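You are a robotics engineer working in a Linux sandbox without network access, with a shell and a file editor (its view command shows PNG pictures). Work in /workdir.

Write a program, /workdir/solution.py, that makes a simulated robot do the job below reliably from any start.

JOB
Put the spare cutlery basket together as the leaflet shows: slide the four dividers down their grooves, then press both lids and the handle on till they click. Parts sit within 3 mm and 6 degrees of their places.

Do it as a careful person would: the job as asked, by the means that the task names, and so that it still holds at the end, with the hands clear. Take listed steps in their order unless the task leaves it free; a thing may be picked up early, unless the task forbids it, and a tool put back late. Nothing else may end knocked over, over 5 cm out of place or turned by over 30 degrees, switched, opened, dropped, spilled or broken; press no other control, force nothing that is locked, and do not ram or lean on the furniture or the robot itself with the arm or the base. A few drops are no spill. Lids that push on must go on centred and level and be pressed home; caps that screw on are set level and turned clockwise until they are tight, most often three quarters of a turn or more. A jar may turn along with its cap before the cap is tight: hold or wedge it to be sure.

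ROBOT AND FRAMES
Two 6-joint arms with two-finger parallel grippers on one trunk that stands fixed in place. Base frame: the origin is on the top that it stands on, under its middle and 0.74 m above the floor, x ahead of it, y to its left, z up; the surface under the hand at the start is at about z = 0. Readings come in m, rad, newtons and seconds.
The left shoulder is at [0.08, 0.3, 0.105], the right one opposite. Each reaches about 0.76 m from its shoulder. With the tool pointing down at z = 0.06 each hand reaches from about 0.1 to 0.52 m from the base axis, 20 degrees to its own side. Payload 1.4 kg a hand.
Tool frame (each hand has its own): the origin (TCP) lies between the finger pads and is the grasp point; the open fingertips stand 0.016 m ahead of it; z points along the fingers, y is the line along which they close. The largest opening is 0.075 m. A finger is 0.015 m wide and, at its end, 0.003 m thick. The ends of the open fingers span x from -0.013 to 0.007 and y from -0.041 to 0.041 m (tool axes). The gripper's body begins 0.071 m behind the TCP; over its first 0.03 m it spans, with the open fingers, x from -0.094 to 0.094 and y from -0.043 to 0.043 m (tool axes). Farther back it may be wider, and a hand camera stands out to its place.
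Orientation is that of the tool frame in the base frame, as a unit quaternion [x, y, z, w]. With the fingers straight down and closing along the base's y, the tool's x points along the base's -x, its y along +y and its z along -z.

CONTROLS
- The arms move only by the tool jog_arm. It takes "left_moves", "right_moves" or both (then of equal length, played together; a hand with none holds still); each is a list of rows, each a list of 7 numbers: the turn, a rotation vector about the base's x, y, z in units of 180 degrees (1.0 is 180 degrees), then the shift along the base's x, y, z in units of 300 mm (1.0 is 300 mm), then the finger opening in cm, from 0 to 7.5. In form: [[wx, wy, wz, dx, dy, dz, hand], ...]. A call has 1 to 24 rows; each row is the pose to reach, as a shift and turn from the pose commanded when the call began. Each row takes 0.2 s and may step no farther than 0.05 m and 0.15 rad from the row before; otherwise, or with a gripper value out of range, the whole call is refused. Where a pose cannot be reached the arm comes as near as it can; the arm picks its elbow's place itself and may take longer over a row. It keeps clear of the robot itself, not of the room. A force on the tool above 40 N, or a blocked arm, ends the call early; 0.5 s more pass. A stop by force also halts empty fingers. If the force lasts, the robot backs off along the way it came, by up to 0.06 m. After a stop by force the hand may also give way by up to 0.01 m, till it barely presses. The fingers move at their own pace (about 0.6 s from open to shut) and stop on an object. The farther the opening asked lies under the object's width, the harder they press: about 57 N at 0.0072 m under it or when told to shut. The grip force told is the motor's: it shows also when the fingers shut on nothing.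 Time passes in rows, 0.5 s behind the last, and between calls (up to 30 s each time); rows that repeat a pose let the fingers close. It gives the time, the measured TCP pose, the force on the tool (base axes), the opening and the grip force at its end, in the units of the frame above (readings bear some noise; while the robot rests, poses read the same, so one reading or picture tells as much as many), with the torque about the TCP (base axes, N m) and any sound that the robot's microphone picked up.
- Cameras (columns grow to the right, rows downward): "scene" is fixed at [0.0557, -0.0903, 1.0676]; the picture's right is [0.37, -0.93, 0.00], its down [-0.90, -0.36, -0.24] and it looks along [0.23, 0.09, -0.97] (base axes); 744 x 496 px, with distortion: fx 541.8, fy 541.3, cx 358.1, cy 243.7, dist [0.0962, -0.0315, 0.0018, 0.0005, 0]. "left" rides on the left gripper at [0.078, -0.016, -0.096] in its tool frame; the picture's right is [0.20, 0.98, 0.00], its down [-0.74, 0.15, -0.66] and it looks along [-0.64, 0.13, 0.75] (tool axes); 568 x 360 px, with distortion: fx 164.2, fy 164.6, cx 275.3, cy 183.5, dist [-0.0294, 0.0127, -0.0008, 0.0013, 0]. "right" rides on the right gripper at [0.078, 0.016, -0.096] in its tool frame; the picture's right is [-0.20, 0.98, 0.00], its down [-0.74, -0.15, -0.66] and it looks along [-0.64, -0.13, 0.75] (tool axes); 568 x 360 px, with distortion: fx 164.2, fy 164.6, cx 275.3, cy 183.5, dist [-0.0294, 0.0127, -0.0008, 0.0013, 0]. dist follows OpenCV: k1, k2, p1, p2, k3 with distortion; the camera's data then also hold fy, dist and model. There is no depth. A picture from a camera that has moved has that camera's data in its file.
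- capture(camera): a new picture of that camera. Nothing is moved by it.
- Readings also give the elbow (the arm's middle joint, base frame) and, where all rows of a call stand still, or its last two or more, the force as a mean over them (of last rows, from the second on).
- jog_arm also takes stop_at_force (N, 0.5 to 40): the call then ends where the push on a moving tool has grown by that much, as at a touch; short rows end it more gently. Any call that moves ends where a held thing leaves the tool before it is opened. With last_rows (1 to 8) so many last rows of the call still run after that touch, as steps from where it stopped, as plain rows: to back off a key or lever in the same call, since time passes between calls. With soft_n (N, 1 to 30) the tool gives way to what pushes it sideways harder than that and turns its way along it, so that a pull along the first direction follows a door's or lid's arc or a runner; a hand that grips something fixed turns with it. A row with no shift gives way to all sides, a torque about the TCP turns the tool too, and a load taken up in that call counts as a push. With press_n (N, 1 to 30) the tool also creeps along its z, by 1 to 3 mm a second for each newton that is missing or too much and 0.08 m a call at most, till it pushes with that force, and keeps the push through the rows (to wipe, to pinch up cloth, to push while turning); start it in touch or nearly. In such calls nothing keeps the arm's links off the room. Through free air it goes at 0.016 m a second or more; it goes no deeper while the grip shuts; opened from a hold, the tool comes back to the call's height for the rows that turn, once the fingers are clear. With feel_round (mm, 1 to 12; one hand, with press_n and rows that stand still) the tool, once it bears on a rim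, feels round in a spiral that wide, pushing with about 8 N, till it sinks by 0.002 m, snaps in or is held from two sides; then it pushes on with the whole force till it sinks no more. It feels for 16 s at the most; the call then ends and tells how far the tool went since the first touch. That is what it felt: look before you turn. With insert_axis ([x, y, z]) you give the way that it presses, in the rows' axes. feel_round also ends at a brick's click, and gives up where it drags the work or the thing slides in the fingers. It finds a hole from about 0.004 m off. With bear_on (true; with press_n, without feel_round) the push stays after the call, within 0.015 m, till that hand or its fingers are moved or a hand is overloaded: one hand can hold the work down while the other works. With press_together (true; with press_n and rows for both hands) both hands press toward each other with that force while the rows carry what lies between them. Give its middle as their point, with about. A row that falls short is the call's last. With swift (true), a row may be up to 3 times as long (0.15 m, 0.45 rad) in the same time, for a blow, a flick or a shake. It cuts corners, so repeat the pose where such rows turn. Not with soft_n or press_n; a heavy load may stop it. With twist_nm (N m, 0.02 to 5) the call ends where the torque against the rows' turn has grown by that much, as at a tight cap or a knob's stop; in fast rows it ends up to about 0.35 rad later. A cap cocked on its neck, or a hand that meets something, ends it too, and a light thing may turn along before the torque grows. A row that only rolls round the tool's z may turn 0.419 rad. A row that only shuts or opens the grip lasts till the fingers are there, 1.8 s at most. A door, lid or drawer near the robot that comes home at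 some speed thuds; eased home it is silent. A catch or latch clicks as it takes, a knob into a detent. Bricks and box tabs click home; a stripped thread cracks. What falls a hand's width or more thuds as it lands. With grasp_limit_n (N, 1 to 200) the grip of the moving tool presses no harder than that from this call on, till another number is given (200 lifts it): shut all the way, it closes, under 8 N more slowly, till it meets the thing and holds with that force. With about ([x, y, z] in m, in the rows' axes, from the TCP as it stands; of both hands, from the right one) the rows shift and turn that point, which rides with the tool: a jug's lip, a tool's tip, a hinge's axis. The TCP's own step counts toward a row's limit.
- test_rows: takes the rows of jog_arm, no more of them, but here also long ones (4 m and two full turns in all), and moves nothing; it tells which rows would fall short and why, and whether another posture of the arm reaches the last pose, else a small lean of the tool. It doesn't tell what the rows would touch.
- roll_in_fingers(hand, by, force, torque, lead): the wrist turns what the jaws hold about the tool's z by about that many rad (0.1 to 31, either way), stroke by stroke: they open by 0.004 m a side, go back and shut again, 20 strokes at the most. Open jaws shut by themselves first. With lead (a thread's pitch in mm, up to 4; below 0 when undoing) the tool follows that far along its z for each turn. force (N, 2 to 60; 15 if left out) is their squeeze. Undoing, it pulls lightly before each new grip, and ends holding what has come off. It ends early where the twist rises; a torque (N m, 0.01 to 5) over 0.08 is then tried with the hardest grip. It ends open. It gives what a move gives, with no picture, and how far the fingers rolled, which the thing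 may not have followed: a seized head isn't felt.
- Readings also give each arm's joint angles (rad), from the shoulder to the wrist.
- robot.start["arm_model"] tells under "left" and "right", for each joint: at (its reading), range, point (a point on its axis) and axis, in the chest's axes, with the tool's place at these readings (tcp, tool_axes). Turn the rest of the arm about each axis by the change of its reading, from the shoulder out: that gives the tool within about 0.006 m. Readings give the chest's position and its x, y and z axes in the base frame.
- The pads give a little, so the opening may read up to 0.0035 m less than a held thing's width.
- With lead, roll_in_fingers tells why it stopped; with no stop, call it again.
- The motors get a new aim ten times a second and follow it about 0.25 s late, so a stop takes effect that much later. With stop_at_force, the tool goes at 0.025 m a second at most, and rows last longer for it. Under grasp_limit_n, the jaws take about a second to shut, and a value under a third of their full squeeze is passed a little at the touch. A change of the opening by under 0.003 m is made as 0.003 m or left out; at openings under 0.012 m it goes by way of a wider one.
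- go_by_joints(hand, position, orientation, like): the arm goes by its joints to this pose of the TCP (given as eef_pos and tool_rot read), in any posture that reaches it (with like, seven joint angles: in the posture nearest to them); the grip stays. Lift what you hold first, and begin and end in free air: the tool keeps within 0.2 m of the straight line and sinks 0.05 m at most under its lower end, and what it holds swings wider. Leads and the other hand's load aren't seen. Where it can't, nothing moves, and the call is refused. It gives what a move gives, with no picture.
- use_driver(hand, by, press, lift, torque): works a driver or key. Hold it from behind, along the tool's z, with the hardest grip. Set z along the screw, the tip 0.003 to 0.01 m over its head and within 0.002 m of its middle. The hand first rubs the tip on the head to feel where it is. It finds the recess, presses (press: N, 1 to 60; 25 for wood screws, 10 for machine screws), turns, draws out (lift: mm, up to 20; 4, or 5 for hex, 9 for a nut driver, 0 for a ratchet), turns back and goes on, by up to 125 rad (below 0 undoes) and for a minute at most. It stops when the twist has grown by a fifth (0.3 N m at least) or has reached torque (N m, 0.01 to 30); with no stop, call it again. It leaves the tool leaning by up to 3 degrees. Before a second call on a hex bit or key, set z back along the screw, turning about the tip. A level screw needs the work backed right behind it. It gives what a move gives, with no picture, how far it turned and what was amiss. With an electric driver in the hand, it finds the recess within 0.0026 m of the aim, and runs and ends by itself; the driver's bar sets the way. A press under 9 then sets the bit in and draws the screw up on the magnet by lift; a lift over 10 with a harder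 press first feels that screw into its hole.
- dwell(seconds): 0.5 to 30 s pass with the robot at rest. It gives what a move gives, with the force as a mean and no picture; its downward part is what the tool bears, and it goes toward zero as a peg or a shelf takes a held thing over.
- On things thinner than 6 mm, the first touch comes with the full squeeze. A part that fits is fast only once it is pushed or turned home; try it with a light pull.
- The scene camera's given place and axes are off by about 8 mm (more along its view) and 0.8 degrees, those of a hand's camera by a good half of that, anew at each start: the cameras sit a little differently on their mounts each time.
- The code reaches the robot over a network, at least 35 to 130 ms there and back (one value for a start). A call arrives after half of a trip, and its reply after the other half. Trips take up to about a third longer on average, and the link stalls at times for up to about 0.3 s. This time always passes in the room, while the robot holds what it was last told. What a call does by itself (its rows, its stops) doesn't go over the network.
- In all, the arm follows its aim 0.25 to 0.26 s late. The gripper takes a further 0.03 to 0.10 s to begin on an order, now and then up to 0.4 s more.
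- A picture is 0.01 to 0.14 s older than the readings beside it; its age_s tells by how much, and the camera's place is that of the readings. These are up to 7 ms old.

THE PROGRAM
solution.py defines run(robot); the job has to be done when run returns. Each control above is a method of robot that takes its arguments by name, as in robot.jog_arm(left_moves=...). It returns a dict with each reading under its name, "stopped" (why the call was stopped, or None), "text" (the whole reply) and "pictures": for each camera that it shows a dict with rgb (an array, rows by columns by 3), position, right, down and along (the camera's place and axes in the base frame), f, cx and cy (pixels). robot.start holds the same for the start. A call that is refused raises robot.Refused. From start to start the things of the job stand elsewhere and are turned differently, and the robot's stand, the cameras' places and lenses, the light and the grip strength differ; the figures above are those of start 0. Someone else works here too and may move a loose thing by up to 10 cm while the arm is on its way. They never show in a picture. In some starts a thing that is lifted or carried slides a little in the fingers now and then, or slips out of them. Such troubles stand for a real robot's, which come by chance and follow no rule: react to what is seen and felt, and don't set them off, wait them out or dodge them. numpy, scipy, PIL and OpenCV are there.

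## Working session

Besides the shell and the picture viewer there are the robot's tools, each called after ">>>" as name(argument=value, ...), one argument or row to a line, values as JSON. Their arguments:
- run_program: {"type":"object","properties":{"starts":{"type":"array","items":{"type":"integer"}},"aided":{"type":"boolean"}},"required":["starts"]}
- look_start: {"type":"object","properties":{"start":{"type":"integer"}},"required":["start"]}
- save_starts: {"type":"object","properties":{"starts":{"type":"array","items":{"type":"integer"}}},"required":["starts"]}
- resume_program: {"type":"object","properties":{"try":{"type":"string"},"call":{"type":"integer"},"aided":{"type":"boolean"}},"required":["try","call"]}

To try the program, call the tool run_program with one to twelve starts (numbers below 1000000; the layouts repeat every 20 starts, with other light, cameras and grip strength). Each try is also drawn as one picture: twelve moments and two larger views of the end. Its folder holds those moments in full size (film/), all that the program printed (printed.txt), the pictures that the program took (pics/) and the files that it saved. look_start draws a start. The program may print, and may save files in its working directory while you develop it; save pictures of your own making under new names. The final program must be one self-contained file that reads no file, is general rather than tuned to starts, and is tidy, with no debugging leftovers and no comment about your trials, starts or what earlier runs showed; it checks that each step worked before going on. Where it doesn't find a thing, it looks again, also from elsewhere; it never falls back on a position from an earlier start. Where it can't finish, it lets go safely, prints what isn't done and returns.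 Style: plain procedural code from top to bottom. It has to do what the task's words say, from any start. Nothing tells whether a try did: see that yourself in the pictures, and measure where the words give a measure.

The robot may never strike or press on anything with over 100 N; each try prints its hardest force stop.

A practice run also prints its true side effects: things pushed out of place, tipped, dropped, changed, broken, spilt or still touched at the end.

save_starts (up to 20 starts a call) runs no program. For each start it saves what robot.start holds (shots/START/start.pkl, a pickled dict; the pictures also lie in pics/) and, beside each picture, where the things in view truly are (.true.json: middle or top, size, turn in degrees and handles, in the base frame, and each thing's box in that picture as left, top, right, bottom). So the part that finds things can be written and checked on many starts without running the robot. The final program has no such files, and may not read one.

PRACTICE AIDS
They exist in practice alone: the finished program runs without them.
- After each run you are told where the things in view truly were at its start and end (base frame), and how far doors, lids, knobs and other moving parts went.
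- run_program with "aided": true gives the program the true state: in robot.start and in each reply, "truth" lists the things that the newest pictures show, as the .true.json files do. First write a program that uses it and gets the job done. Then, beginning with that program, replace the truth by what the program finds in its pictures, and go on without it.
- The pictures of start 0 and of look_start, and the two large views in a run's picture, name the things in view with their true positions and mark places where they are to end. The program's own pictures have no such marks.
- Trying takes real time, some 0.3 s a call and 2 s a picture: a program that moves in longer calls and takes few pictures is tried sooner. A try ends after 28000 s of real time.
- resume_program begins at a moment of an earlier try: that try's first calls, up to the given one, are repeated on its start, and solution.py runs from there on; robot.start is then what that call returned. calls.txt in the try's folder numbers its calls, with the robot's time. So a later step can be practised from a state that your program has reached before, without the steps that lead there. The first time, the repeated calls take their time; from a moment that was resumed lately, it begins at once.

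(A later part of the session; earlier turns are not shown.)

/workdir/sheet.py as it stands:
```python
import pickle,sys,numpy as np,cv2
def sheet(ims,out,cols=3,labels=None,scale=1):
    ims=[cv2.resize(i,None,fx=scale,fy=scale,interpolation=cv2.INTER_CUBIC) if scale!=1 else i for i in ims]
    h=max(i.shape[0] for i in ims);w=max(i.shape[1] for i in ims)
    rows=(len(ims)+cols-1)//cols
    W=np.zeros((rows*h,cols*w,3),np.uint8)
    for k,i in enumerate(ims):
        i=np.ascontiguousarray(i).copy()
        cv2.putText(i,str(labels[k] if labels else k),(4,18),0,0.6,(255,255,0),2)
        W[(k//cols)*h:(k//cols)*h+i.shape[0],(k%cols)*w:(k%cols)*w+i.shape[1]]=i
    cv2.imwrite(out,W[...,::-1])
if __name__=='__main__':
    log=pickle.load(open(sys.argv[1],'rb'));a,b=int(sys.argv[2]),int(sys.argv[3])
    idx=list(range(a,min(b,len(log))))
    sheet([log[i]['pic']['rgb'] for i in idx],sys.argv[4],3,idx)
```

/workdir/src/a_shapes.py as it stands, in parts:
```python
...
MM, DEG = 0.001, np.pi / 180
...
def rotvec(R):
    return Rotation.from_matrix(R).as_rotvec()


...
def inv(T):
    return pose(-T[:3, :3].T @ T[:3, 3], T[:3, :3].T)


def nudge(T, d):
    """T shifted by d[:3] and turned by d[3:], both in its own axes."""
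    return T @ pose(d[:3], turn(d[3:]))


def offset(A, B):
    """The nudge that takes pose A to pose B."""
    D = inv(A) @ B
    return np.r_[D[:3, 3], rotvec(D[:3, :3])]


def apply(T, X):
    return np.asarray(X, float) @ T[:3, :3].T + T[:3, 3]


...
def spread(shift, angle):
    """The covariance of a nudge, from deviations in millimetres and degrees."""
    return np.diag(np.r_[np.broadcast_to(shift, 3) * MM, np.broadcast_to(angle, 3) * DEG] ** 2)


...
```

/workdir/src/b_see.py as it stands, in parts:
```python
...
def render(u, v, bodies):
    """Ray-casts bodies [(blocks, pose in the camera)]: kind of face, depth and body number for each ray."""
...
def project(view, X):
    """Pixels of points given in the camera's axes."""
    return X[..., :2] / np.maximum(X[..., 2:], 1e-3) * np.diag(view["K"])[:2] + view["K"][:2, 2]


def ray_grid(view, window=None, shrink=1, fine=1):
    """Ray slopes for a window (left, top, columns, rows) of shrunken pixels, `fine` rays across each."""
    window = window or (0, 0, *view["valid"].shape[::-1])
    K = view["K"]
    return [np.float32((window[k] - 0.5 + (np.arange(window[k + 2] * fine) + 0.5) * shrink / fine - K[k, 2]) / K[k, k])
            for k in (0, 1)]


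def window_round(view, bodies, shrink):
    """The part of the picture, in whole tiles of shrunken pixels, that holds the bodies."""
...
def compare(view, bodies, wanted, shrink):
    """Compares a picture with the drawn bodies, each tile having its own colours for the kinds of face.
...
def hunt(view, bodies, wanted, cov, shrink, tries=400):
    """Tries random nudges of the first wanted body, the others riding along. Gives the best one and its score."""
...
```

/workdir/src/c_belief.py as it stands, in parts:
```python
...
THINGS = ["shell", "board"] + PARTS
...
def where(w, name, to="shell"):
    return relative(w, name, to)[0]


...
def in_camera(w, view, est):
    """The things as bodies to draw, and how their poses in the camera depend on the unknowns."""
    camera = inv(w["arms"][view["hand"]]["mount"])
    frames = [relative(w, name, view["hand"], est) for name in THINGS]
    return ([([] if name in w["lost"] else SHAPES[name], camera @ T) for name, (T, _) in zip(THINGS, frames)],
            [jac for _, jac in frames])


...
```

```bash
cd /workdir; cat src/d_move.py src/e_exp.py src/z_dev.py; cat sh2.py
```

```text
# ---------------------------------------------------------------- moving and looking

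OTHER = {"left": "right", "right": "left"}
INWARD = {"left": -90, "right": 90}


def tool_at(x, y, z, yaw, lean):
    """A tool that points down, turned by yaw, with its fingers leaning away from its camera."""
    return at(x, y, z, yaw, 180 - lean)


def raised(T, x=0, y=0, z=0):
    return at(x, y, z) @ T


def joints_to(w, hand, goal):
    """The joint readings at which the tool truly has this pose (shell's frame), and their room to the limits."""
    arm = w["arms"][hand]
    q = joints_for(arm, w["est"]["shell"] @ goal, arm["q"] + w["est"][hand])[0] - w["est"][hand]
    room = np.minimum(q - arm["range"][:, 0], arm["range"][:, 1] - q).min()
    reached = np.abs(offset(forward(arm, q + w["est"][hand])[0], w["est"]["shell"] @ goal)).max() < 1e-3
    return q, room if reached else -1


def as_read(w, hand, goal):
    """What the robot will read when the tool truly has this pose in the shell's frame."""
    arm, goal = w["arms"][hand], w["est"]["shell"] @ goal
    q = joints_for(arm, goal, arm["q"] + w["est"][hand])[0]
    return forward(arm, q - w["est"][hand])[0] @ inv(forward(arm, q)[0]) @ goal


def drive(w, hand, goals, opening=None, step=25, hold=2, **options):
    """Commands the tool in straight lines through poses as the robot reads them. False if it was stopped."""
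    arm = w["arms"][hand]
    arm["opening"] = arm["opening"] if opening is None else opening
    path, T, q = [], arm["command"], arm["q"]
    for goal in goals:
        shift, spin = goal[:3, 3] - T[:3, 3], rotvec(goal[:3, :3] @ T[:3, :3].T)
        count = int(max(np.linalg.norm(shift) / (step * MM), np.linalg.norm(spin) / 0.09)) + 1
        for share in np.arange(1, count + 1) / count:
            row = pose(T[:3, 3] + share * shift, turn(share * spin) @ T[:3, :3])
            angles, room = joints_for(arm, row, q)
            if room > -1:
                q = angles
            if room < 0.015:
                row = forward(arm, np.clip(q, arm["range"][:, 0] + 0.015, arm["range"][:, 1] - 0.015))[0]
            path.append(row)
        path.append(path[-1])
        T = goal
    path += [path[-1]] * (hold - 1)
    for first in range(0, len(path), 24):
        T, part = arm["command"], path[first:first + 24]
        rows = [[*rotvec(row[:3, :3] @ T[:3, :3].T) / np.pi, *(row[:3, 3] - T[:3, 3]) / 0.3,
                 min(arm["opening"], 75) / 10] for row in part]
        reply = w["reading"] = w["robot"].jog_arm(**{hand + "_moves": rows}, **options)
        arm["q"] = joints_for(arm, read_tool(reply, hand), np.array(reply[hand + "_joint angles"])[JOINTS])[0]
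        if reply["stopped"] or "out of reach" in reply["text"]:
            arm["command"] = read_tool(reply, hand)
            return False
        arm["command"] = part[-1]
    return True


def go(w, hand, *goals, **options):
    return drive(w, hand, [as_read(w, hand, goal) for goal in goals], **options)


def grip(w, hand, opening, **options):
    drive(w, hand, [w["arms"][hand]["command"]], opening=opening, **options)
    return 1000 * w["reading"][hand + "_finger_gap"]


def look(w, hand, sharp=False):
    return match(w, snap(w, hand), sharp)


def begin(robot):
    w = new_world(robot)
    for hand in HANDS:
        x, y, _ = w["arms"][hand]["command"][:3, 3] / MM
        side = 1 if hand == "left" else -1
        drive(w, hand, [tool_at(x, y, 145, 0, 8), tool_at(x, y, 200, 0, 25), tool_at(300, side * 200, 230, -side * 55, 30)])
    print('kit', find_kit(w, snap(w, "left")), six_of(w['est']['shell']))
    look(w, "right", True)
    return w

def run(robot):
    w = begin(robot)
    name, hand = "lid 1", "right"
    hold = tool_at(0, 0, 30.5, 90, 15)
    go(w, hand, where(w, name) @ raised(hold, z=70), opening=30)
    look(w, hand, True)
    go(w, hand, where(w, name) @ raised(hold, z=20))
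    look(w, hand, True)
    go(w, hand, where(w, name) @ hold, step=10)
    look(w, hand, True)
    print(six(offset(where(w, name) @ hold, where(w, hand))))
    print(grip(w, hand, 0))
    hand_over(w, name, hand, spread((1.5, 0.7, 0.5), 1))
    look(w, hand, True)
    go(w, hand, raised(where(w, hand), z=105))
    look(w, hand, True)
    go(w, hand, at(40, -130, 115) @ where(w, hand, name))
    look(w, hand, True)
    go(w, "left", tool_at(125, 60, 190, -90, 40), tool_at(125, -70, 170, -90, 45), tool_at(125, -70, 85, -90, 45))
    look(w, "left", True)
    go(w, "left", tool_at(130, -70, 95, -75, 45))
    look(w, "left", True)
    go(w, "left", tool_at(125, -70, 170, -90, 45), tool_at(60, 130, 190, -90, 30), tool_at(-10, 130, 150, -70, 25))
    seat = at(-27.5, 0, 83.3)
    for z in (110, 98, 94, 92):
        go(w, hand, raised(seat, z=z - 83.3) @ where(w, hand, name))
        look(w, hand, True); look(w, "left", True)
    H = where(w, hand, name)
    for z in (88, 84, 80, 70, 60, 50, 40, 30):
        go(w, hand, raised(seat, z=z - 83.3) @ H, step=5)
        if z in (80, 60, 30): look(w, hand, True); look(w, "left", True); print(w['reading']['text'])
    go(w, hand, seat @ H, step=10)
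    grip(w, hand, 30)
    hand_over(w, name, "shell", spread(1, 1))
    go(w, hand, raised(where(w, hand), z=40))
    look(w, hand, True); look(w, "left", True)
    go(w, hand, tool_at(0, -200, 170, 70, 25))

    name, hand = "handle", "left"
    hold = tool_at(0, 30, 101, -90, 25)
    go(w, hand, tool_at(60, 200, 190, -90, 25), where(w, name) @ raised(hold, z=50), opening=45)
    look(w, hand, True)
    go(w, hand, where(w, name) @ hold, step=10)
    look(w, hand, True)
    print(six(offset(where(w, name) @ hold, where(w, hand))))
    print(grip(w, hand, 0))
    hand_over(w, name, hand, spread((1.5, 0.7, 0.5), 1))
    look(w, hand, True)
    go(w, hand, raised(where(w, hand), z=30))
    look(w, hand, True)
    H = where(w, hand, name)
    go(w, hand, at(110, 120, 70) @ H, at(110, 40, 110) @ H, at(30, 0, 112) @ H)
    look(w, hand, True)
    go(w, "right", tool_at(-40, -130, 125, 45, 40)); look(w, "right", True)
    go(w, "right", tool_at(-50, -70, 135, 70, 40)); look(w, "right", True)
    go(w, "right", tool_at(-40, -130, 135, 45, 25)); look(w, "right", True)
    for z in (105, 97, 93, 92):
        go(w, hand, at(0, 0, z) @ where(w, hand, name))
        look(w, hand, True); look(w, "right", True)
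    H = where(w, hand, name)
    for z in (87, 80, 70, 60, 50, 40, 30, 20):
        go(w, hand, at(0, 0, z) @ H, step=5)
        if z in (80, 60, 20): look(w, hand, True); look(w, "right", True)
    go(w, hand, at(0, 0, 66) @ H, step=10)
    grip(w, hand, 45)
    hand_over(w, name, "shell", spread(1, 1))
    go(w, hand, raised(where(w, hand), z=40))
    look(w, hand, True); look(w, "right", True)

# ---- development hooks
import pickle, time, copy
np.set_printoptions(precision=1, suppress=True, linewidth=220)
LOG=[]; T00=time.time()
def six(d): return np.r_[d[:3]*1e3,d[3:]/DEG]
def six_of(T): return np.r_[T[:3,3]*1e3,rotvec(T[:3,:3])/DEG]
def bare(w): return copy.deepcopy({k:v for k,v in w.items() if k not in('robot','reading')}|dict(reading={k:v for k,v in w['reading'].items() if k not in('pictures',)}))
_snap,_match,_drive,_run=snap,match,drive,run
def snap(w,hand):
    v=_snap(w,hand); LOG.append(dict(h=hand,w=bare(w),view=dict(v,image=np.uint8(v['image']+.5)))); return v
def match(w,view,*a,**k):
    T0=where(w,view['hand']); t=time.time(); f=_match(w,view,*a,**k); LOG[-1]['after']=bare(w); LOG[-1]['fits']=f
    held=[n for n in PARTS if w['parent'][n] in HANDS]
    print('  look',len(LOG)-1,view['hand'],'%.1fs'%(time.time()-t),'jump',six(offset(T0,where(w,view['hand']))),f and ' '.join('%s%s:%.2f'%(n[0],n[-1] if n[-1].isdigit() else '',x[0]) for n,x in f.items() if x[1]>150),*[(n,six_of(where(w,n))) for n in held])
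    return f
def drive(w,hand,goals,*a,**k):
    ok=_drive(w,hand,goals,*a,**k); r=w['reading']; T=read_tool(r,hand); G=goals[-1]
    print(' ',hand[0],'t%.0f'%r['t'],six_of(where(w,hand))[:3],'lag',np.r_[(T[:3,3]-G[:3,3])*1e3,rotvec(T[:3,:3]@G[:3,:3].T)/DEG],'F',r[hand+'_contact_force'],'gap',r[hand+'_finger_gap'],r[hand+'_grip_force'],[l for l in r['text'].split('\n') if not l.startswith(('t:','left','right','chest'))] or '', '' if ok else r['text'])
    return ok
def run(robot):
    try: _run(robot)
    finally: pickle.dump(LOG,open('log.pkl','wb')); print('real time',time.time()-T00,'cpu',time.process_time())
import pickle,sys,numpy as np,cv2
from sheet import sheet
# usage: run ids out [crop x0 y0 x1 y1 scale cols]
log=pickle.load(open(sys.argv[1]+'/log.pkl','rb'))
ids=eval('np.r_['+sys.argv[2]+']');ids=[i for i in ids if i<len(log)]
a=list(map(float,sys.argv[4:])) or [0,0,568,270,1,3]
x0,y0,x1,y1=map(int,a[:4])
sheet([np.uint8(255*(log[i]['view']['image'][y0:y1,x0:x1]/255.)**.8) for i in ids],sys.argv[3],int(a[5]),['%d%s'%(i,log[i]['h'][0]) for i in ids],a[4])
```

```bash
cd /workdir; ls runs; cat runs/008*/printed.txt | cut -c1-220 | head -120; cat toff.py; cat shots/4/pics/*scene*.true.json | head -c 2500
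```

```text
002_start1
003_start0
004_start4
005_start4
006_start4
007_start4
008_start4
  l t5 [ 19.9 201.2 208.2] lag [-0.1  1.2  0.2 -0.1 -0.1  0.4] F [-1.4, 1.4, -1.7] gap 0.0751 0.0  
  r t10 [  20.9 -200.7  207.1] lag [ 0.9 -0.7 -0.9 -0.2  0.5 -0.4] F [0.9, -0.1, -0.8] gap 0.0751 0.1  
kit True [242.9 -21.4  22.    0.    0.    1. ]
  look 1 right 2.3s jump [ 3.6 -2.4 -3.4 -1.3 -1.4  1.3] s:0.77 b:0.77 d4:0.80 l1:0.79 l2:0.86 h:0.93
  r t32 [  34.5 -278.5  102.2] lag [-0.9  0.9  1.8  0.  -0.  -0.1] F [0.8, 1.0, 1.3] gap 0.0302 0.0  
  look 2 right 2.6s jump [-0.5 -3.6  0.9  0.6  0.2 -0.5] s:0.83 b:0.66 l1:0.79 l2:0.85
  r t36 [  36.8 -279.7   51.2] lag [ 2.1  0.5  0.6 -0.2 -0.2  0.1] F [-0.7, -0.1, 0.1] gap 0.0302 0.1  
  look 3 right 2.7s jump [ 0.3 -0.7 -0.7 -0.   0.1  0. ] s:0.72 b:0.74 l1:0.84 l2:0.83
  r t41 [  37.1 -280.3   32.4] lag [ 2.   0.3  1.6 -0.2 -0.4  0.1] F [1.1, 0.8, 1.1] gap 0.0302 0.0  
  look 4 right 1.5s jump [ 0.2 -0.1 -0.2 -0.3  0.  -0.1] s:0.82 b:0.67 l1:0.85 l2:0.82
[-0.8 -1.5 -1.6  0.6  0.3 -0.2]
  r t44 [  36.7 -280.3   31.4] lag [ 1.5  0.5  0.4 -0.2  0.1 -0. ] F [-1.1, 0.4, 0.8] gap 0.0049 58.9  
4.8999999999999995
  look 5 right 1.5s jump [ 0.2 -0.3 -0.3 -0.   0.   0.1] s:0.81 b:0.69 l1:0.84 l2:0.82 ('lid 1', array([  36.3, -280.2,    0.6,    0.8,    0.6,    0.5]))
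  r t48 [  36.3 -280.   136.6] lag [-0.3  0.3  0.2  0.   0.1 -0.1] F [-1.9, -0.4, -1.3] gap 0.0049 58.5  
  look 6 right 2.4s jump [0.2 0.1 0.3 0.  0.1 0.3] s:0.80 b:0.75 l1:0.85 l2:0.84 ('lid 1', array([  35.7, -279.4,  105.4,    1.1,    0.4,    0.2]))
  r t52 [  37.8 -130.5  144.7] lag [-2.2 -0.8 -1.2 -0.   0.4  0. ] F [-1.6, -1.3, -1.8] gap 0.0049 58.9  
  look 7 right 2.6s jump [0.5 5.3 0.5 0.  0.2 0.3] s:0.77 b:0.76 l1:0.83 l2:0.87 ('lid 1', array([  31.7, -130.7,  113.3,   -0.2,    0.5,   -0.1]))
  l t59 [125.8 -27.1 177.8] lag [ 1.7 43.7 92.5  1.7 -0.3 -0.1] F [-1.0, 1.1, 0.1] gap 0.0751 0.0  t: 58.6
left_eef_pos: [0.3647, -0.0502, 0.2014]
left_tool_rot: [0.647, 0.664, -0.257, 0.271]
left_contact_force: [-1.0, 1.1, 0.1]
left_wrist_torque: [-0.01, 0.04, 0.0]
left_finger_gap: 0.0751
left_grip_force: 0.0
left_joint angles: [0.724, 0.375, 0.0, 1.185, 0.995, 1.045, -0.658]
left_elbow: [0.1471, 0.223, 0.3509]
left hand out of reach, approached as far as the arm can: row 14 (row 14: the arm would meet the other arm; short by 0.019 m and 0.017 rad)
right_eef_pos: [0.2808, -0.1448, 0.1661]
right_tool_rot: [0.716, -0.691, -0.071, -0.077]
right_contact_force: [-0.3, -1.5, -1.0]
right_wrist_torque: [0.03, 0.01, 0.06]
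right_finger_gap: 0.0049
right_grip_force: 59.3
right_joint angles: [0.642, -0.021, 0.0, 1.663, 1.368, 1.405, -0.951]
right_elbow: [0.0721, -0.2908, 0.3691]
left joints allow a turn about the tool's z of: [0.524, 0.0]
chest position: [-0.0001, -0.0001, 0.105]
chest axes: [[1.0, 0.0, 0.0], [0.0, 1.0, 0.0], [0.0, 0.0, 1.0]]
  look 8 left 1.8s jump [ 2.6 -1.   3.6  0.4  0.5  0.1] s:0.77 b:0.80 l1:0.41 l2:0.87 ('lid 1', array([  31.7, -130.7,  113.3,   -0.2,    0.5,   -0.1]))
  l t62 [130.7 -71.1  96.3] lag [ 0.7 -1.1  1.3 -0.3  0.1  0.1] F [-1.9, 3.6, -1.4] gap 0.0751 0.1  
  look 9 left 2.0s jump [ 0.9  0.3  1.  -0.2  0.   0. ] s:0.63 b:0.58 l1:0.28 l2:0.89 ('lid 1', array([  31.8, -130.7,  113.3,   -0.2,    0.4,   -0.1]))
  l t66 [131.6 -65.7 135.5] lag [ 139.2 -196.6  -13.7  -17.2   -4.5  -14.3] F [-8.0, 5.8, -5.7] gap 0.0748 0.1  t: 65.7
left_eef_pos: [0.3704, -0.0893, 0.166]
left_tool_rot: [0.607, 0.698, -0.247, 0.289]
left_contact_force: [-8.0, 5.8, -5.7]
left_wrist_torque: [-0.04, -0.04, 0.11]
left_finger_gap: 0.0748
left_grip_force: 0.1
left_joint angles: [0.798, 0.422, 0.0, 1.281, 0.761, 1.147, -0.483]
left_elbow: [0.15, 0.208, 0.3461]
left hand out of reach, approached as far as the arm can: row 3 (row 3: the arm would meet the other arm; short by 0.004 m and 0.017 rad)
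right_eef_pos: [0.2786, -0.1451, 0.1668]
right_tool_rot: [0.715, -0.691, -0.073, -0.074]
right_contact_force: [-0.4, -0.6, -1.4]
right_wrist_torque: [0.03, -0.02, 0.0]
right_finger_gap: 0.0049
right_grip_force: 59.2
right_joint angles: [0.644, -0.021, 0.0, 1.66, 1.379, 1.403, -0.951]
right_elbow: [0.0721, -0.2908, 0.3691]
left joints allow a turn about the tool's z of: [0.524, -2.269]
chest position: [-0.0001, -0.0001, 0.105]
chest axes: [[1.0, 0.0, 0.0], [0.0, 1.0, 0.0], [0.0, 0.0, 1.0]]
  r t67 [  18.9 -102.2  142.7] lag [  47.3 -103.6    2.8   -0.7    1.1    0. ] F [-1.4, -2.5, -2.1] gap 0.0049 58.9  t: 66.7
left_eef_pos: [0.3683, -0.0912, 0.1677]
left_tool_rot: [0.608, 0.694, -0.253, 0.29]
left_contact_force: [0.3, 0.3, -2.5]
left_wrist_torque: [0.06, -0.06, 0.12]
left_finger_gap: 0.0751
left_grip_force: 0.1
left_joint angles: [0.799, 0.422, 0.0, 1.279, 0.761, 1.134, -0.483]
left_elbow: [0.1489, 0.208, 0.346]
right_eef_pos: [0.267, -0.1159, 0.1645]
right_tool_rot: [0.715, -0.691, -0.07, -0.076]
right_contact_force: [-1.4, -2.5, -2.1]
right_wrist_torque: [0.0, 0.05, 0.08]
right_finger_gap: 0.0049
right_grip_force: 58.9
right_joint angles: [0.756, 0.005, 0.0, 1.644, 1.344, 1.422, -0.838]
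right_elbow: [0.0752, -0.2851, 0.3691]
right hand out of reach, approached as far as the arm can: row 2 (row 2: the arm would meet the other arm; short by 0.016 m and 0.0 rad)
right joints allow a turn about the tool's z of: [0.0, -1.222]
chest position: [-0.0001, -0.0001, 0.105]
chest axes: [[1.0, 0.0, 0.0], [0.0, 1.0, 0.0], [0.0, 0.0, 1.0]]
  look 10 right 1.5s jump [-0.2  0.2  0.4  0.1  0.1  0. ] s:0.73 b:0.81 l1:0.83 l2:0.81 ('lid 1', array([  17.4, -102. ,  111.8,   -0.2,    0.6,   -0. ]))
  look 11 left 1.8s jump [ 0.2 -0.3 -0.2  0.1  0.2 -0.1] s:0.69 b:0.74 l1:0.43 l2:0.87 ('lid 1', array([  17.4, -102. ,  111.8,   -0.2,    0.6,   -0. ]))
  r t71 [  18.7 -101.8  142.4] lag [  46.7 -103.2   14.7   -0.4    1.1    0.1] F [-1.0, -1.8, -1.1] gap 0.0049 58.6  t: 71.1
left_eef_pos: [0.3681, -0.0914, 0.1682]
left_tool_rot: [0.608, 0.694, -0.253, 0.29]
left_contact_force: [0.0, -0.2, -1.4]
left_wrist_torque: [0.05, -0.09, 0.11]
left_finger_gap: 0.0751
left_grip_force: 0.1
left_joint angles: [0.799, 0.421, 0.0, 1.279, 0.761, 1.134, -0.483]
left_elbow: [0.1489, 0.208, 0.346]
right_eef_pos: [0.267, -0.1158, 0.1646]
right_tool_rot: [0.715, -0.691, -0.071, -0.077]
right_contact_force: [-1.0, -1.8, -1.1]
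right_wrist_torque: [0.0, 0.01, 0.02]
right_finger_gap: 0.0049
right_grip_force: 58.6
right_joint angles: [0.756, 0.005, 0.0, 1.644, 1.344, 1.422, -0.838]
right_elbow: [0.0752, -0.2851, 0.3691]
right hand out of reach, approached as far as the arm can: row 1 (row 1: the arm would meet the other arm; short by 0.022 m and 0.0 rad)
right joints allow a turn about the tool's z of: [0.0, -1.222]
chest position: [-0.0001, -0.0001, 0.105]
chest axes: [[1.0, 0.0, 0.0], [0.0, 1.0, 0.0], [0.0, 0.0, 1.0]]
  look 12 right 1.6s jump [-0.1  0.   0.1  0.   0.  -0. ] s:0.74 b:0.82 l1:0.83 l2:0.81 ('lid 1', array([  17.5, -101.8,  111.8,   -0.2,    0.5,    0. ]))
  look 13 left 1.0s jump [-0.   0.1 -0.1  0.   0.  -0. ] s:0.71 b:0.74 l1:0.40 l2:0.87 ('lid 1', array([  17.5, -101.8,  111.8,   -0.2,    0.5,    0. ]))
  r t75 [  18.7 -101.6  142.4] lag [  46.5 -103.    18.7   -0.5    1.     0.1] F [-0.3, -0.5, -1.5] gap 0.0049 58.6  t: 74.8
left_eef_pos: [0.3678, -0.0915, 0.1683]
left_tool_rot: [0.609, 0.693, -0.254, 0.29]
left_contact_force: [0.3, -0.2, -1.7]
left_wrist_torque: [0.01, -0.05, 0.12]
left_finger_gap: 0.0751
left_grip_force: 0.1
left_joint angles: [0.799, 0.421, 0.0, 1.278, 0.761, 1.133, -0.483]
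left_elbow: [0.1489, 0.208, 0.346]
right_eef_pos: [0.267, -0.1157, 0.1647]
right_tool_rot: [0.715, -0.691, -0.071, -0.077]
import os; os.environ['OMP_NUM_THREADS']='1';os.environ['OPENBLAS_NUM_THREADS']='1'
for f in 'a_shapes b_see c_belief'.split(): exec(open(f'src/{f}.py').read())
import pickle,time
np.set_printoptions(precision=2,suppress=True,linewidth=220)
log=pickle.load(open('runs/005_start4/log.pkl','rb'))
class Fake:
    start=pickle.load(open('shots/4/start.pkl','rb'))
    def capture(s,camera): return dict(pictures={camera:s.pic})
rb=Fake();w=new_world(rb);first=True
for i,l in enumerate(log):
    if l['h']=='scene' or i<2: continue
    rb.pic=l['pic'];w['reading']=l['r']
    for h in HANDS: w['arms'][h]['q']=joints_for(w['arms'][h],read_tool(l['r'],h),np.array(l['r'][h+'_joint angles'])[JOINTS])[0]
    t=time.time();v=snap(w,l['h']);T0=where(w,l['h'])
    if first:
        if i<6: continue
        ok=find_kit(w,v);print(i,'kit',ok,w['est']['shell'][:3,3],rotvec(w['est']['shell'][:3,:3])/DEG,time.time()-t);first=not ok;continue
    f=match(w,v,True);d=offset(T0,where(w,l['h']))
    print(i,l['h'],'%.1fs'%(time.time()-t),d[:3]*1e3,d[3:]/DEG,w['est'][l['h']]/DEG,f and ' '.join('%.2f/%d'%x for x in f.values()))
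for n in THINGS: print(n,w['est'][n][:3,3]*1e3,rotvec(w['est'][n][:3,:3])/DEG,np.sqrt(np.diag(w['cov'])[SLOT[n]])*[1e3,1e3,1e3,57,57,57])
{"time_s": 0.0, "things": [{"name": "basket divider", "centre": [0.293, 0.185, 0.061], "size": [0.004, 0.049, 0.078], "yaw": -90.0, "tilt": 0, "foot_top_z": [0.022, 0.1], "box": [211, 232, 225, 272]}, {"name": "basket divider", "centre": [0.293, 0.24, 0.061], "size": [0.004, 0.049, 0.078], "yaw": -90.0, "tilt": 0, "foot_top_z": [0.022, 0.1], "box": [175, 237, 191, 277]}, {"name": "basket divider", "centre": [0.293, 0.295, 0.061], "size": [0.004, 0.049, 0.078], "yaw": -90.0, "tilt": 0, "foot_top_z": [0.022, 0.1], "box": [138, 243, 155, 282]}, {"name": "basket divider", "centre": [0.293, 0.35, 0.061], "size": [0.004, 0.049, 0.078], "yaw": -90.0, "tilt": 0, "foot_top_z": [0.022, 0.1], "box": [101, 255, 112, 283]}, {"name": "grid lid", "centre": [0.278, -0.295, 0.035], "size": [0.206, 0.054, 0.026], "yaw": -90.0, "tilt": 0, "foot_top_z": [0.022, 0.048], "box": [452, 200, 563, 249]}, {"name": "grid lid", "centre": [0.368, -0.295, 0.035], "size": [0.206, 0.054, 0.026], "yaw": -90.0, "tilt": 0, "foot_top_z": [0.022, 0.048], "box": [443, 146, 573, 196]}, {"name": "bow handle", "centre": [0.388, 0.225, 0.073], "size": [0.24, 0.019, 0.102], "yaw": -90.0, "tilt": 0, "foot_top_z": [0.022, 0.124], "box": [164, 174, 265, 198]}, {"name": "basket kit board", "centre": [0.313, -0.015, 0.022], "size": [0.86, 0.32, 0.044], "yaw": -90.0, "tilt": 0, "foot_top_z": [0.0, 0.044], "box": [80, 112, 626, 363]}, {"name": "basket shell", "centre": [0.243, -0.015, 0.067], "size": [0.244, 0.112, 0.09], "yaw": -90.0, "tilt": 0, "foot_top_z": [0.022, 0.112], "box": [268, 215, 432, 313]}, {"name": "basket leaflet", "centre": [0.595, -0.005, 0.133], "size": [0.42, 0.193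, 0.265], "yaw": -90.0, "tilt": 0, "foot_top_z": [0.0, 0.265], "box": [150, -14, 449, 144]}]}
```

View /workdir/start0/pics/000_scene.png

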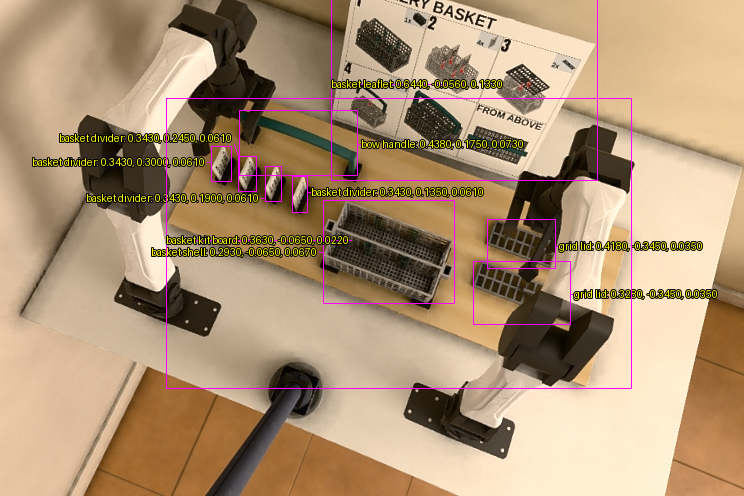

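```bash
cd /workdir; cat > dev.py <<'EOF'
import os; os.environ['OMP_NUM_THREADS']='1';os.environ['OPENBLAS_NUM_THREADS']='1'
for f in 'a_shapes b_see c_belief d_move'.split(): exec(open(f'/workdir/src/{f}.py').read())
import pickle,time,copy,glob,sys
from sheet import sheet
np.set_printoptions(precision=2,suppress=True,linewidth=220)
def six(d): return np.r_[d[:3]*1e3,d[3:]/DEG]
def six_of(T): return np.r_[T[:3,3]*1e3,rotvec(T[:3,:3])/DEG]
def load(run):
    log=pickle.load(open(glob.glob('/workdir/runs/%03d_*'%run)[0]+'/log.pkl','rb'))
    for l in log: l['view']['image']=np.float32(l['view']['image'])
    return log
def overlay(view,bodies,crop,scale,only=None,draw=True):
    x0,y0,x1,y1=crop
    im=cv2.resize(np.uint8(255*(view['image'][y0:y1,x0:x1]/255.)**.7),None,fx=scale,fy=scale,interpolation=cv2.INTER_CUBIC)
    if draw:
        lab,d,own=render(*ray_grid(view,(x0,y0,x1-x0,y1-y0),1,scale),bodies)
        lab=lab.astype(int)+100*(own+1)
        if only is not None: lab=np.where(np.isin(own,only),lab,0)
        e=np.zeros(lab.shape,bool); e[:-1]|=lab[:-1]!=lab[1:]; e[:,:-1]|=lab[:,:-1]!=lab[:,1:]
        im[e]=(im[e]*.35+np.array([255,0,0])*.65)
    return im
def fit_alone(view,bodies,n,levels=(2,2,1,1,1,1),prior=(3,3)):
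    bodies=list(bodies); P=np.linalg.inv(spread(*prior))
    for s in levels:
        f=compare(view,bodies,[n],s)
        if n not in f: return bodies,0
        H,g,q,a=f[n]; bodies[n]=(bodies[n][0],nudge(bodies[n][1],np.linalg.solve(.05*H+P,.05*1.3*g)))
    return bodies,q
EOF
cat > t1.py <<'EOF'
exec(open('dev.py').read())
log=load(8); n=THINGS.index('lid 1'); ims=[]
for i in (8,9):
    l=log[i]; w=l['after']; b,_=in_camera(w,l['view'],w['est'])
    d,s=hunt(l['view'],b,[n],spread(3,1.5),2); b[n]=(b[n][0],nudge(b[n][1],d))
    b2,q=fit_alone(l['view'],b,n); print(six(d),six(offset(b[n][1],b2[n][1])),q)
    u=window_round(l['view'],[b2[n]],1); print(u)
    crop=(u[0],u[1],u[0]+u[2],u[1]+u[3]); sc=max(1,1100//u[2])
    ims+=[overlay(l['view'],b2,crop,sc,[n],False),overlay(l['view'],b2,crop,sc,[n])]
W=max(i.shape[1] for i in ims)
cv2.imwrite('v/a.png',np.vstack([np.pad(i,((0,0),(0,W-i.shape[1]),(0,0))) for i in ims])[...,::-1])
EOF
python t1.py; python -c "
import cv2;print(cv2.imread('/workdir/v/a.png').shape)"
```

```text
[ 0.04 -9.02 -2.57 -2.87 -1.24  1.82] [-2.03  6.13  0.24  1.43  1.84 -2.44] 0.7600304300779278
(np.int64(110), np.int64(63), np.int64(126), np.int64(112))
[10.07  8.94 -9.12  2.55 -1.59 -0.43] [ 3.65  9.74 -0.64 -0.28  1.56 -0.27] 0.34958277775059254
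(0, np.int64(127), np.int64(210), np.int64(112))
(2912, 1050, 3)
```

```bash
cd /workdir; cat > t1.py <<'EOF'
exec(open('dev.py').read())
log=load(8); n=THINGS.index('lid 1'); ims=[]
l=log[8]; w=l['after']; b,_=in_camera(w,l['view'],w['est'])
T0=b[n][1]
d,s=hunt(l['view'],b,[n],spread(3,1.5),2); b[n]=(b[n][0],nudge(b[n][1],d))
b2,q=fit_alone(l['view'],b,n); D=offset(T0,b2[n][1]); print(six(D),q)
crop=(100,55,250,185)
a=np.hstack([overlay(l['view'],b2,crop,4,[n],False),overlay(l['view'],b2,crop,4,[n])])
l=log[9]; w=l['after']; b,_=in_camera(w,l['view'],w['est']); b[n]=(b[n][0],nudge(b[n][1],D))
crop=(0,90,200,240)
c=np.hstack([overlay(l['view'],b,crop,3,[n],False),overlay(l['view'],b,crop,3,[n])])
cv2.imwrite('v/a.png',np.vstack([a,c])[...,::-1])
print(six_of(inv(b[n][1])))
EOF
python t1.py
```

```text
[-2.18 -2.95 -2.67 -1.45  0.56 -0.65] 0.7600304300779278
[ 53.62 174.87   0.25  92.25  25.43  12.68]
```

View /workdir/v/a.png

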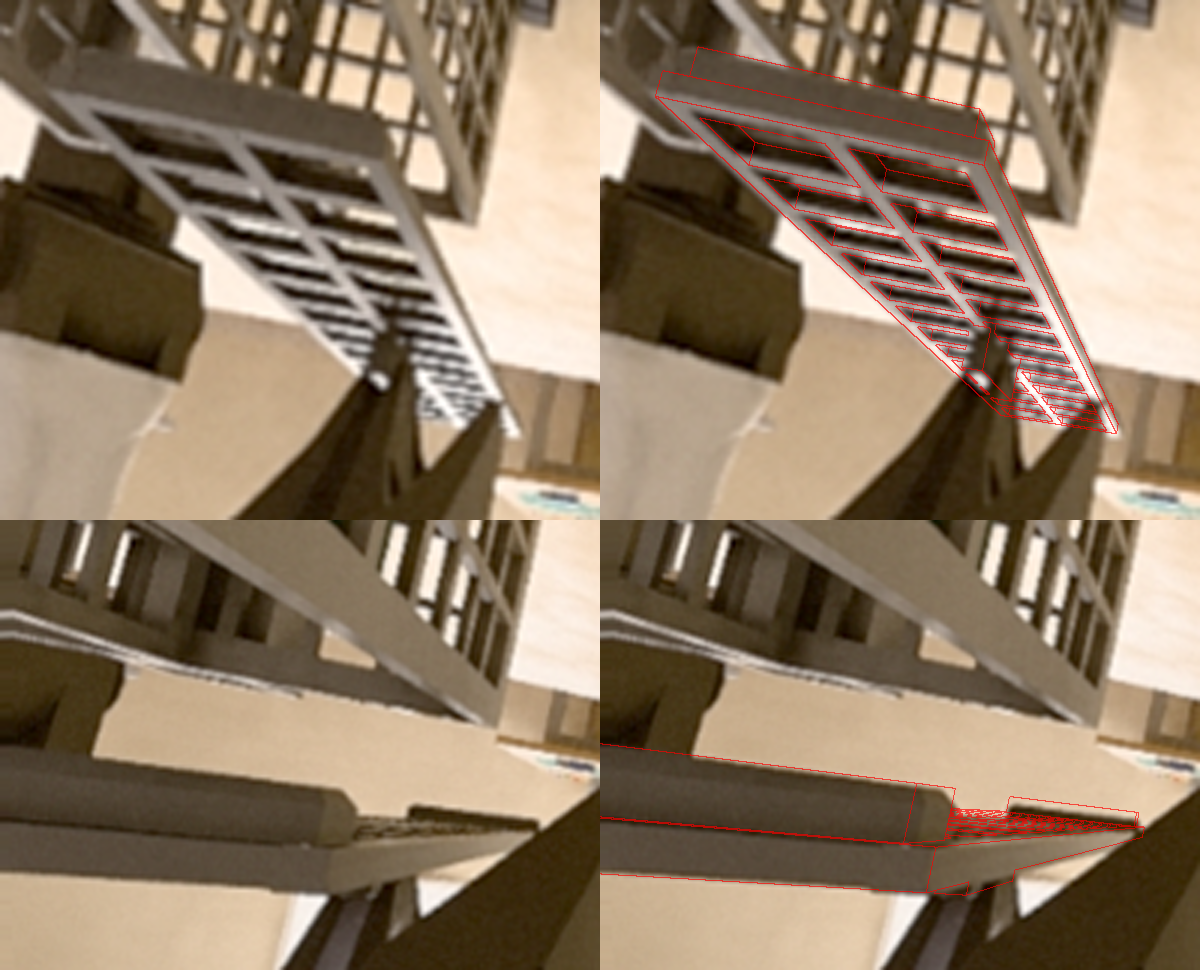

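```bash
cd /workdir; grep -n "look 2[6-9]\|look 3[0-9]\|look 4" runs/008*/printed.txt | cut -c1-200; cat > t1.py <<'EOF'
exec(open('dev.py').read())
log=load(8); n=THINGS.index('handle'); ims=[]
for i,crop,sc in((32,None,0),):
    l=log[i]; w=l['after']; b,_=in_camera(w,l['view'],w['est'])
    b2,q=fit_alone(l['view'],b,n); print(six(offset(b[n][1],b2[n][1])),q)
    print(six_of(inv(b2[n][1])))
    for s in(-1,1): print(project(l['view'],apply(b2[n][1],[[0,s*.1134,0],[0,s*.1134,.088]])))
    u=window_round(l['view'],[b2[n]],1); print(u)
    crop=(u[0],u[1],u[0]+u[2],u[1]+u[3]); sc=max(1,600//u[2])
    ims+=[overlay(l['view'],b2,crop,sc,[n],False),overlay(l['view'],b2,crop,sc,[n])]
cv2.imwrite('v/a.png',np.hstack(ims)[...,::-1])
EOF
python t1.py
```

```text
10:  look 4 right 1.5s jump [ 0.2 -0.1 -0.2 -0.3  0.  -0.1] s:0.82 b:0.67 l1:0.85 l2:0.82
460:  look 26 left 1.7s jump [-3.   1.2 -4.2 -0.7 -0.7  0.1] s:0.71 b:0.81 d3:0.91 d4:0.89 l2:0.87 h:0.89
462:  look 27 left 2.3s jump [ 0.4  1.6  1.1  0.4 -0.3 -0.2] s:0.73 b:0.76 d2:0.76 d3:0.87 d4:0.92 l2:0.79 h:0.88
466:  look 28 left 1.3s jump [ 0.3 -0.  -0.2 -0.1  0.  -0. ] s:0.76 b:0.76 d2:0.75 d3:0.87 d4:0.90 l1:0.36 h:0.87 ('handle', array([146.4, 242.8,   0.3,   1. ,   0.1,   0.1]))
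468:  look 29 left 2.1s jump [ 0.  -0.1 -0.2 -0.1  0.   0. ] s:0.71 b:0.80 d2:0.78 d3:0.89 d4:0.92 l1:0.24 h:0.87 ('handle', array([145. , 242.8,  30.8,   1.1,  -0.1,  -0.1]))
470:  look 30 left 1.3s jump [0. 0. 0. 0. 0. 0.] None ('handle', array([ 29.6,   0.4, 110.9,   0.3,   0.5,  -0.1]))
472:  look 31 right 1.9s jump [ 0.3 -0.3 -3.1 -0.2 -0.1 -0.5] s:0.61 b:0.60 l1:0.21 l2:0.83 h:0.94 ('handle', array([ 26.4,   0.4, 108.6,   0.3,   0.8,  -0.2]))
474:  look 32 right 2.4s jump [0. 0. 0. 0. 0. 0.] None ('handle', array([ 26.4,   0.4, 108.6,   0.3,   0.8,  -0.2]))
476:  look 33 right 2.3s jump [-0.7  1.   2.6  0.3 -0.4 -0.1] s:0.56 b:0.65 d1:0.59 d2:0.57 l1:0.44 l2:0.72 h:0.91 ('handle', array([ 26.3,   0.4, 108.5,   0.3,   0.9,  -0.3]))
478:  look 34 left 1.6s jump [0. 0. 0. 0. 0. 0.] None ('handle', array([  7.6,   2.9, 103.8,   0.8,  -0.2,   0.7]))
479:  look 35 right 1.5s jump [ 0.1  0.1  0.1 -0.   0.1  0. ] s:0.53 b:0.66 d1:0.55 l1:0.39 l2:0.69 h:0.87 ('handle', array([ 10.1,   5.2, 103.2,   1. ,  -1. ,   1.2]))
481:  look 36 left 2.0s jump [0. 0. 0. 0. 0. 0.] None ('handle', array([ 2.1,  2.6, 95.8,  0.6,  0.3,  0.3]))
482:  look 37 right 1.1s jump [ 0.   0.1 -0.   0.   0.  -0. ] s:0.51 b:0.66 d1:0.58 l1:0.40 l2:0.74 h:0.78 ('handle', array([ 0.9,  1.6, 95.5,  0.7,  0.3, -0. ]))
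484:  look 38 left 1.7s jump [-3.2 -1.3 -2.6 -0.7  0.5 -0.4] s:0.52 b:0.62 l1:0.56 l2:0.83 h:0.78 ('handle', array([ 2. ,  0.5, 97.4,  1. , -0.1,  1. ]))
485:  look 39 right 1.1s jump [ 0.2  0.  -0.2 -0.   0.  -0. ] s:0.58 b:0.69 d1:0.55 l1:0.39 l2:0.73 h:0.70 ('handle', array([ 2.2,  1. , 96.7,  1.1, -0.2,  0.7]))
487:  look 40 left 1.1s jump [-0.1 -0.6  0.1  0.   0.  -0.1] s:0.52 b:0.62 l1:0.57 l2:0.85 h:0.79 ('handle', array([ 1.6, -0.3, 94.5,  0.2, -0.2,  0.5]))
488:  look 41 right 1.4s jump [ 0.  -0.  -0.1 -0.   0.  -0. ] s:0.59 b:0.70 d1:0.46 l1:0.39 l2:0.76 h:0.64 ('handle', array([ 1.5,  0.2, 94. ,  0.2, -0.3,  0.2]))
491:  look 42 left 2.8s jump [0. 0. 0. 0. 0. 0.] None ('handle', array([ 0.8,  0. , 91.1, -1. , -0.9,  0.1]))
492:  look 43 right 1.3s jump [-0.   0.1 -0.   0.   0.  -0. ] s:0.55 b:0.70 d1:0.48 l1:0.40 l2:0.76 h:0.77 ('handle', array([-1.6, -2.3, 89.7, -2.6, -0.8, -1. ]))
495:  look 44 left 3.2s jump [0. 0. 0. 0. 0. 0.] None ('handle', array([-2.4, -2.6, 85.6, -4.1, -1. , -0.8]))
496:  look 45 right 1.4s jump [-0.   0.1 -0.   0.   0.   0. ] s:0.55 b:0.70 d1:0.50 l1:0.40 l2:0.76 h:0.80 ('handle', array([-2.9, -4. , 86.4, -4.2, -0.8, -1. ]))
501:  look 46 left 1.8s jump [0. 0. 0. 0. 0. 0.] None ('handle', array([ -0.6, -10.8,  80.8,  -8.2,  -2.5,  -0.3]))
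502:  look 47 right 1.4s jump [-0.   0.1 -0.   0.   0.   0. ] s:0.57 b:0.71 d1:0.48 l1:0.40 l2:0.75 h:0.67 ('handle', array([ -6.9, -10.9,  82.1,  -6.9,  -0.2,  -1.4]))
506:  look 48 left 1.8s jump [0. 0. 0. 0. 0. 0.] None
507:  look 49 right 1.4s jump [-0.  0. -0.  0.  0. -0.] s:0.57 b:0.71 d1:0.63 l1:0.39 l2:0.74 h:0.59
[ 2.33  2.87  2.19  0.27 -0.19  0.47] 0.8257495564369587
[-134.49 -181.76   42.22   38.9   122.15  105.34]
[[165.53 171.27]
 [165.09 293.3 ]]
[[288.02 189.81]
 [293.96 235.76]]
(np.int64(146), np.int64(164), np.int64(168), np.int64(154))
```

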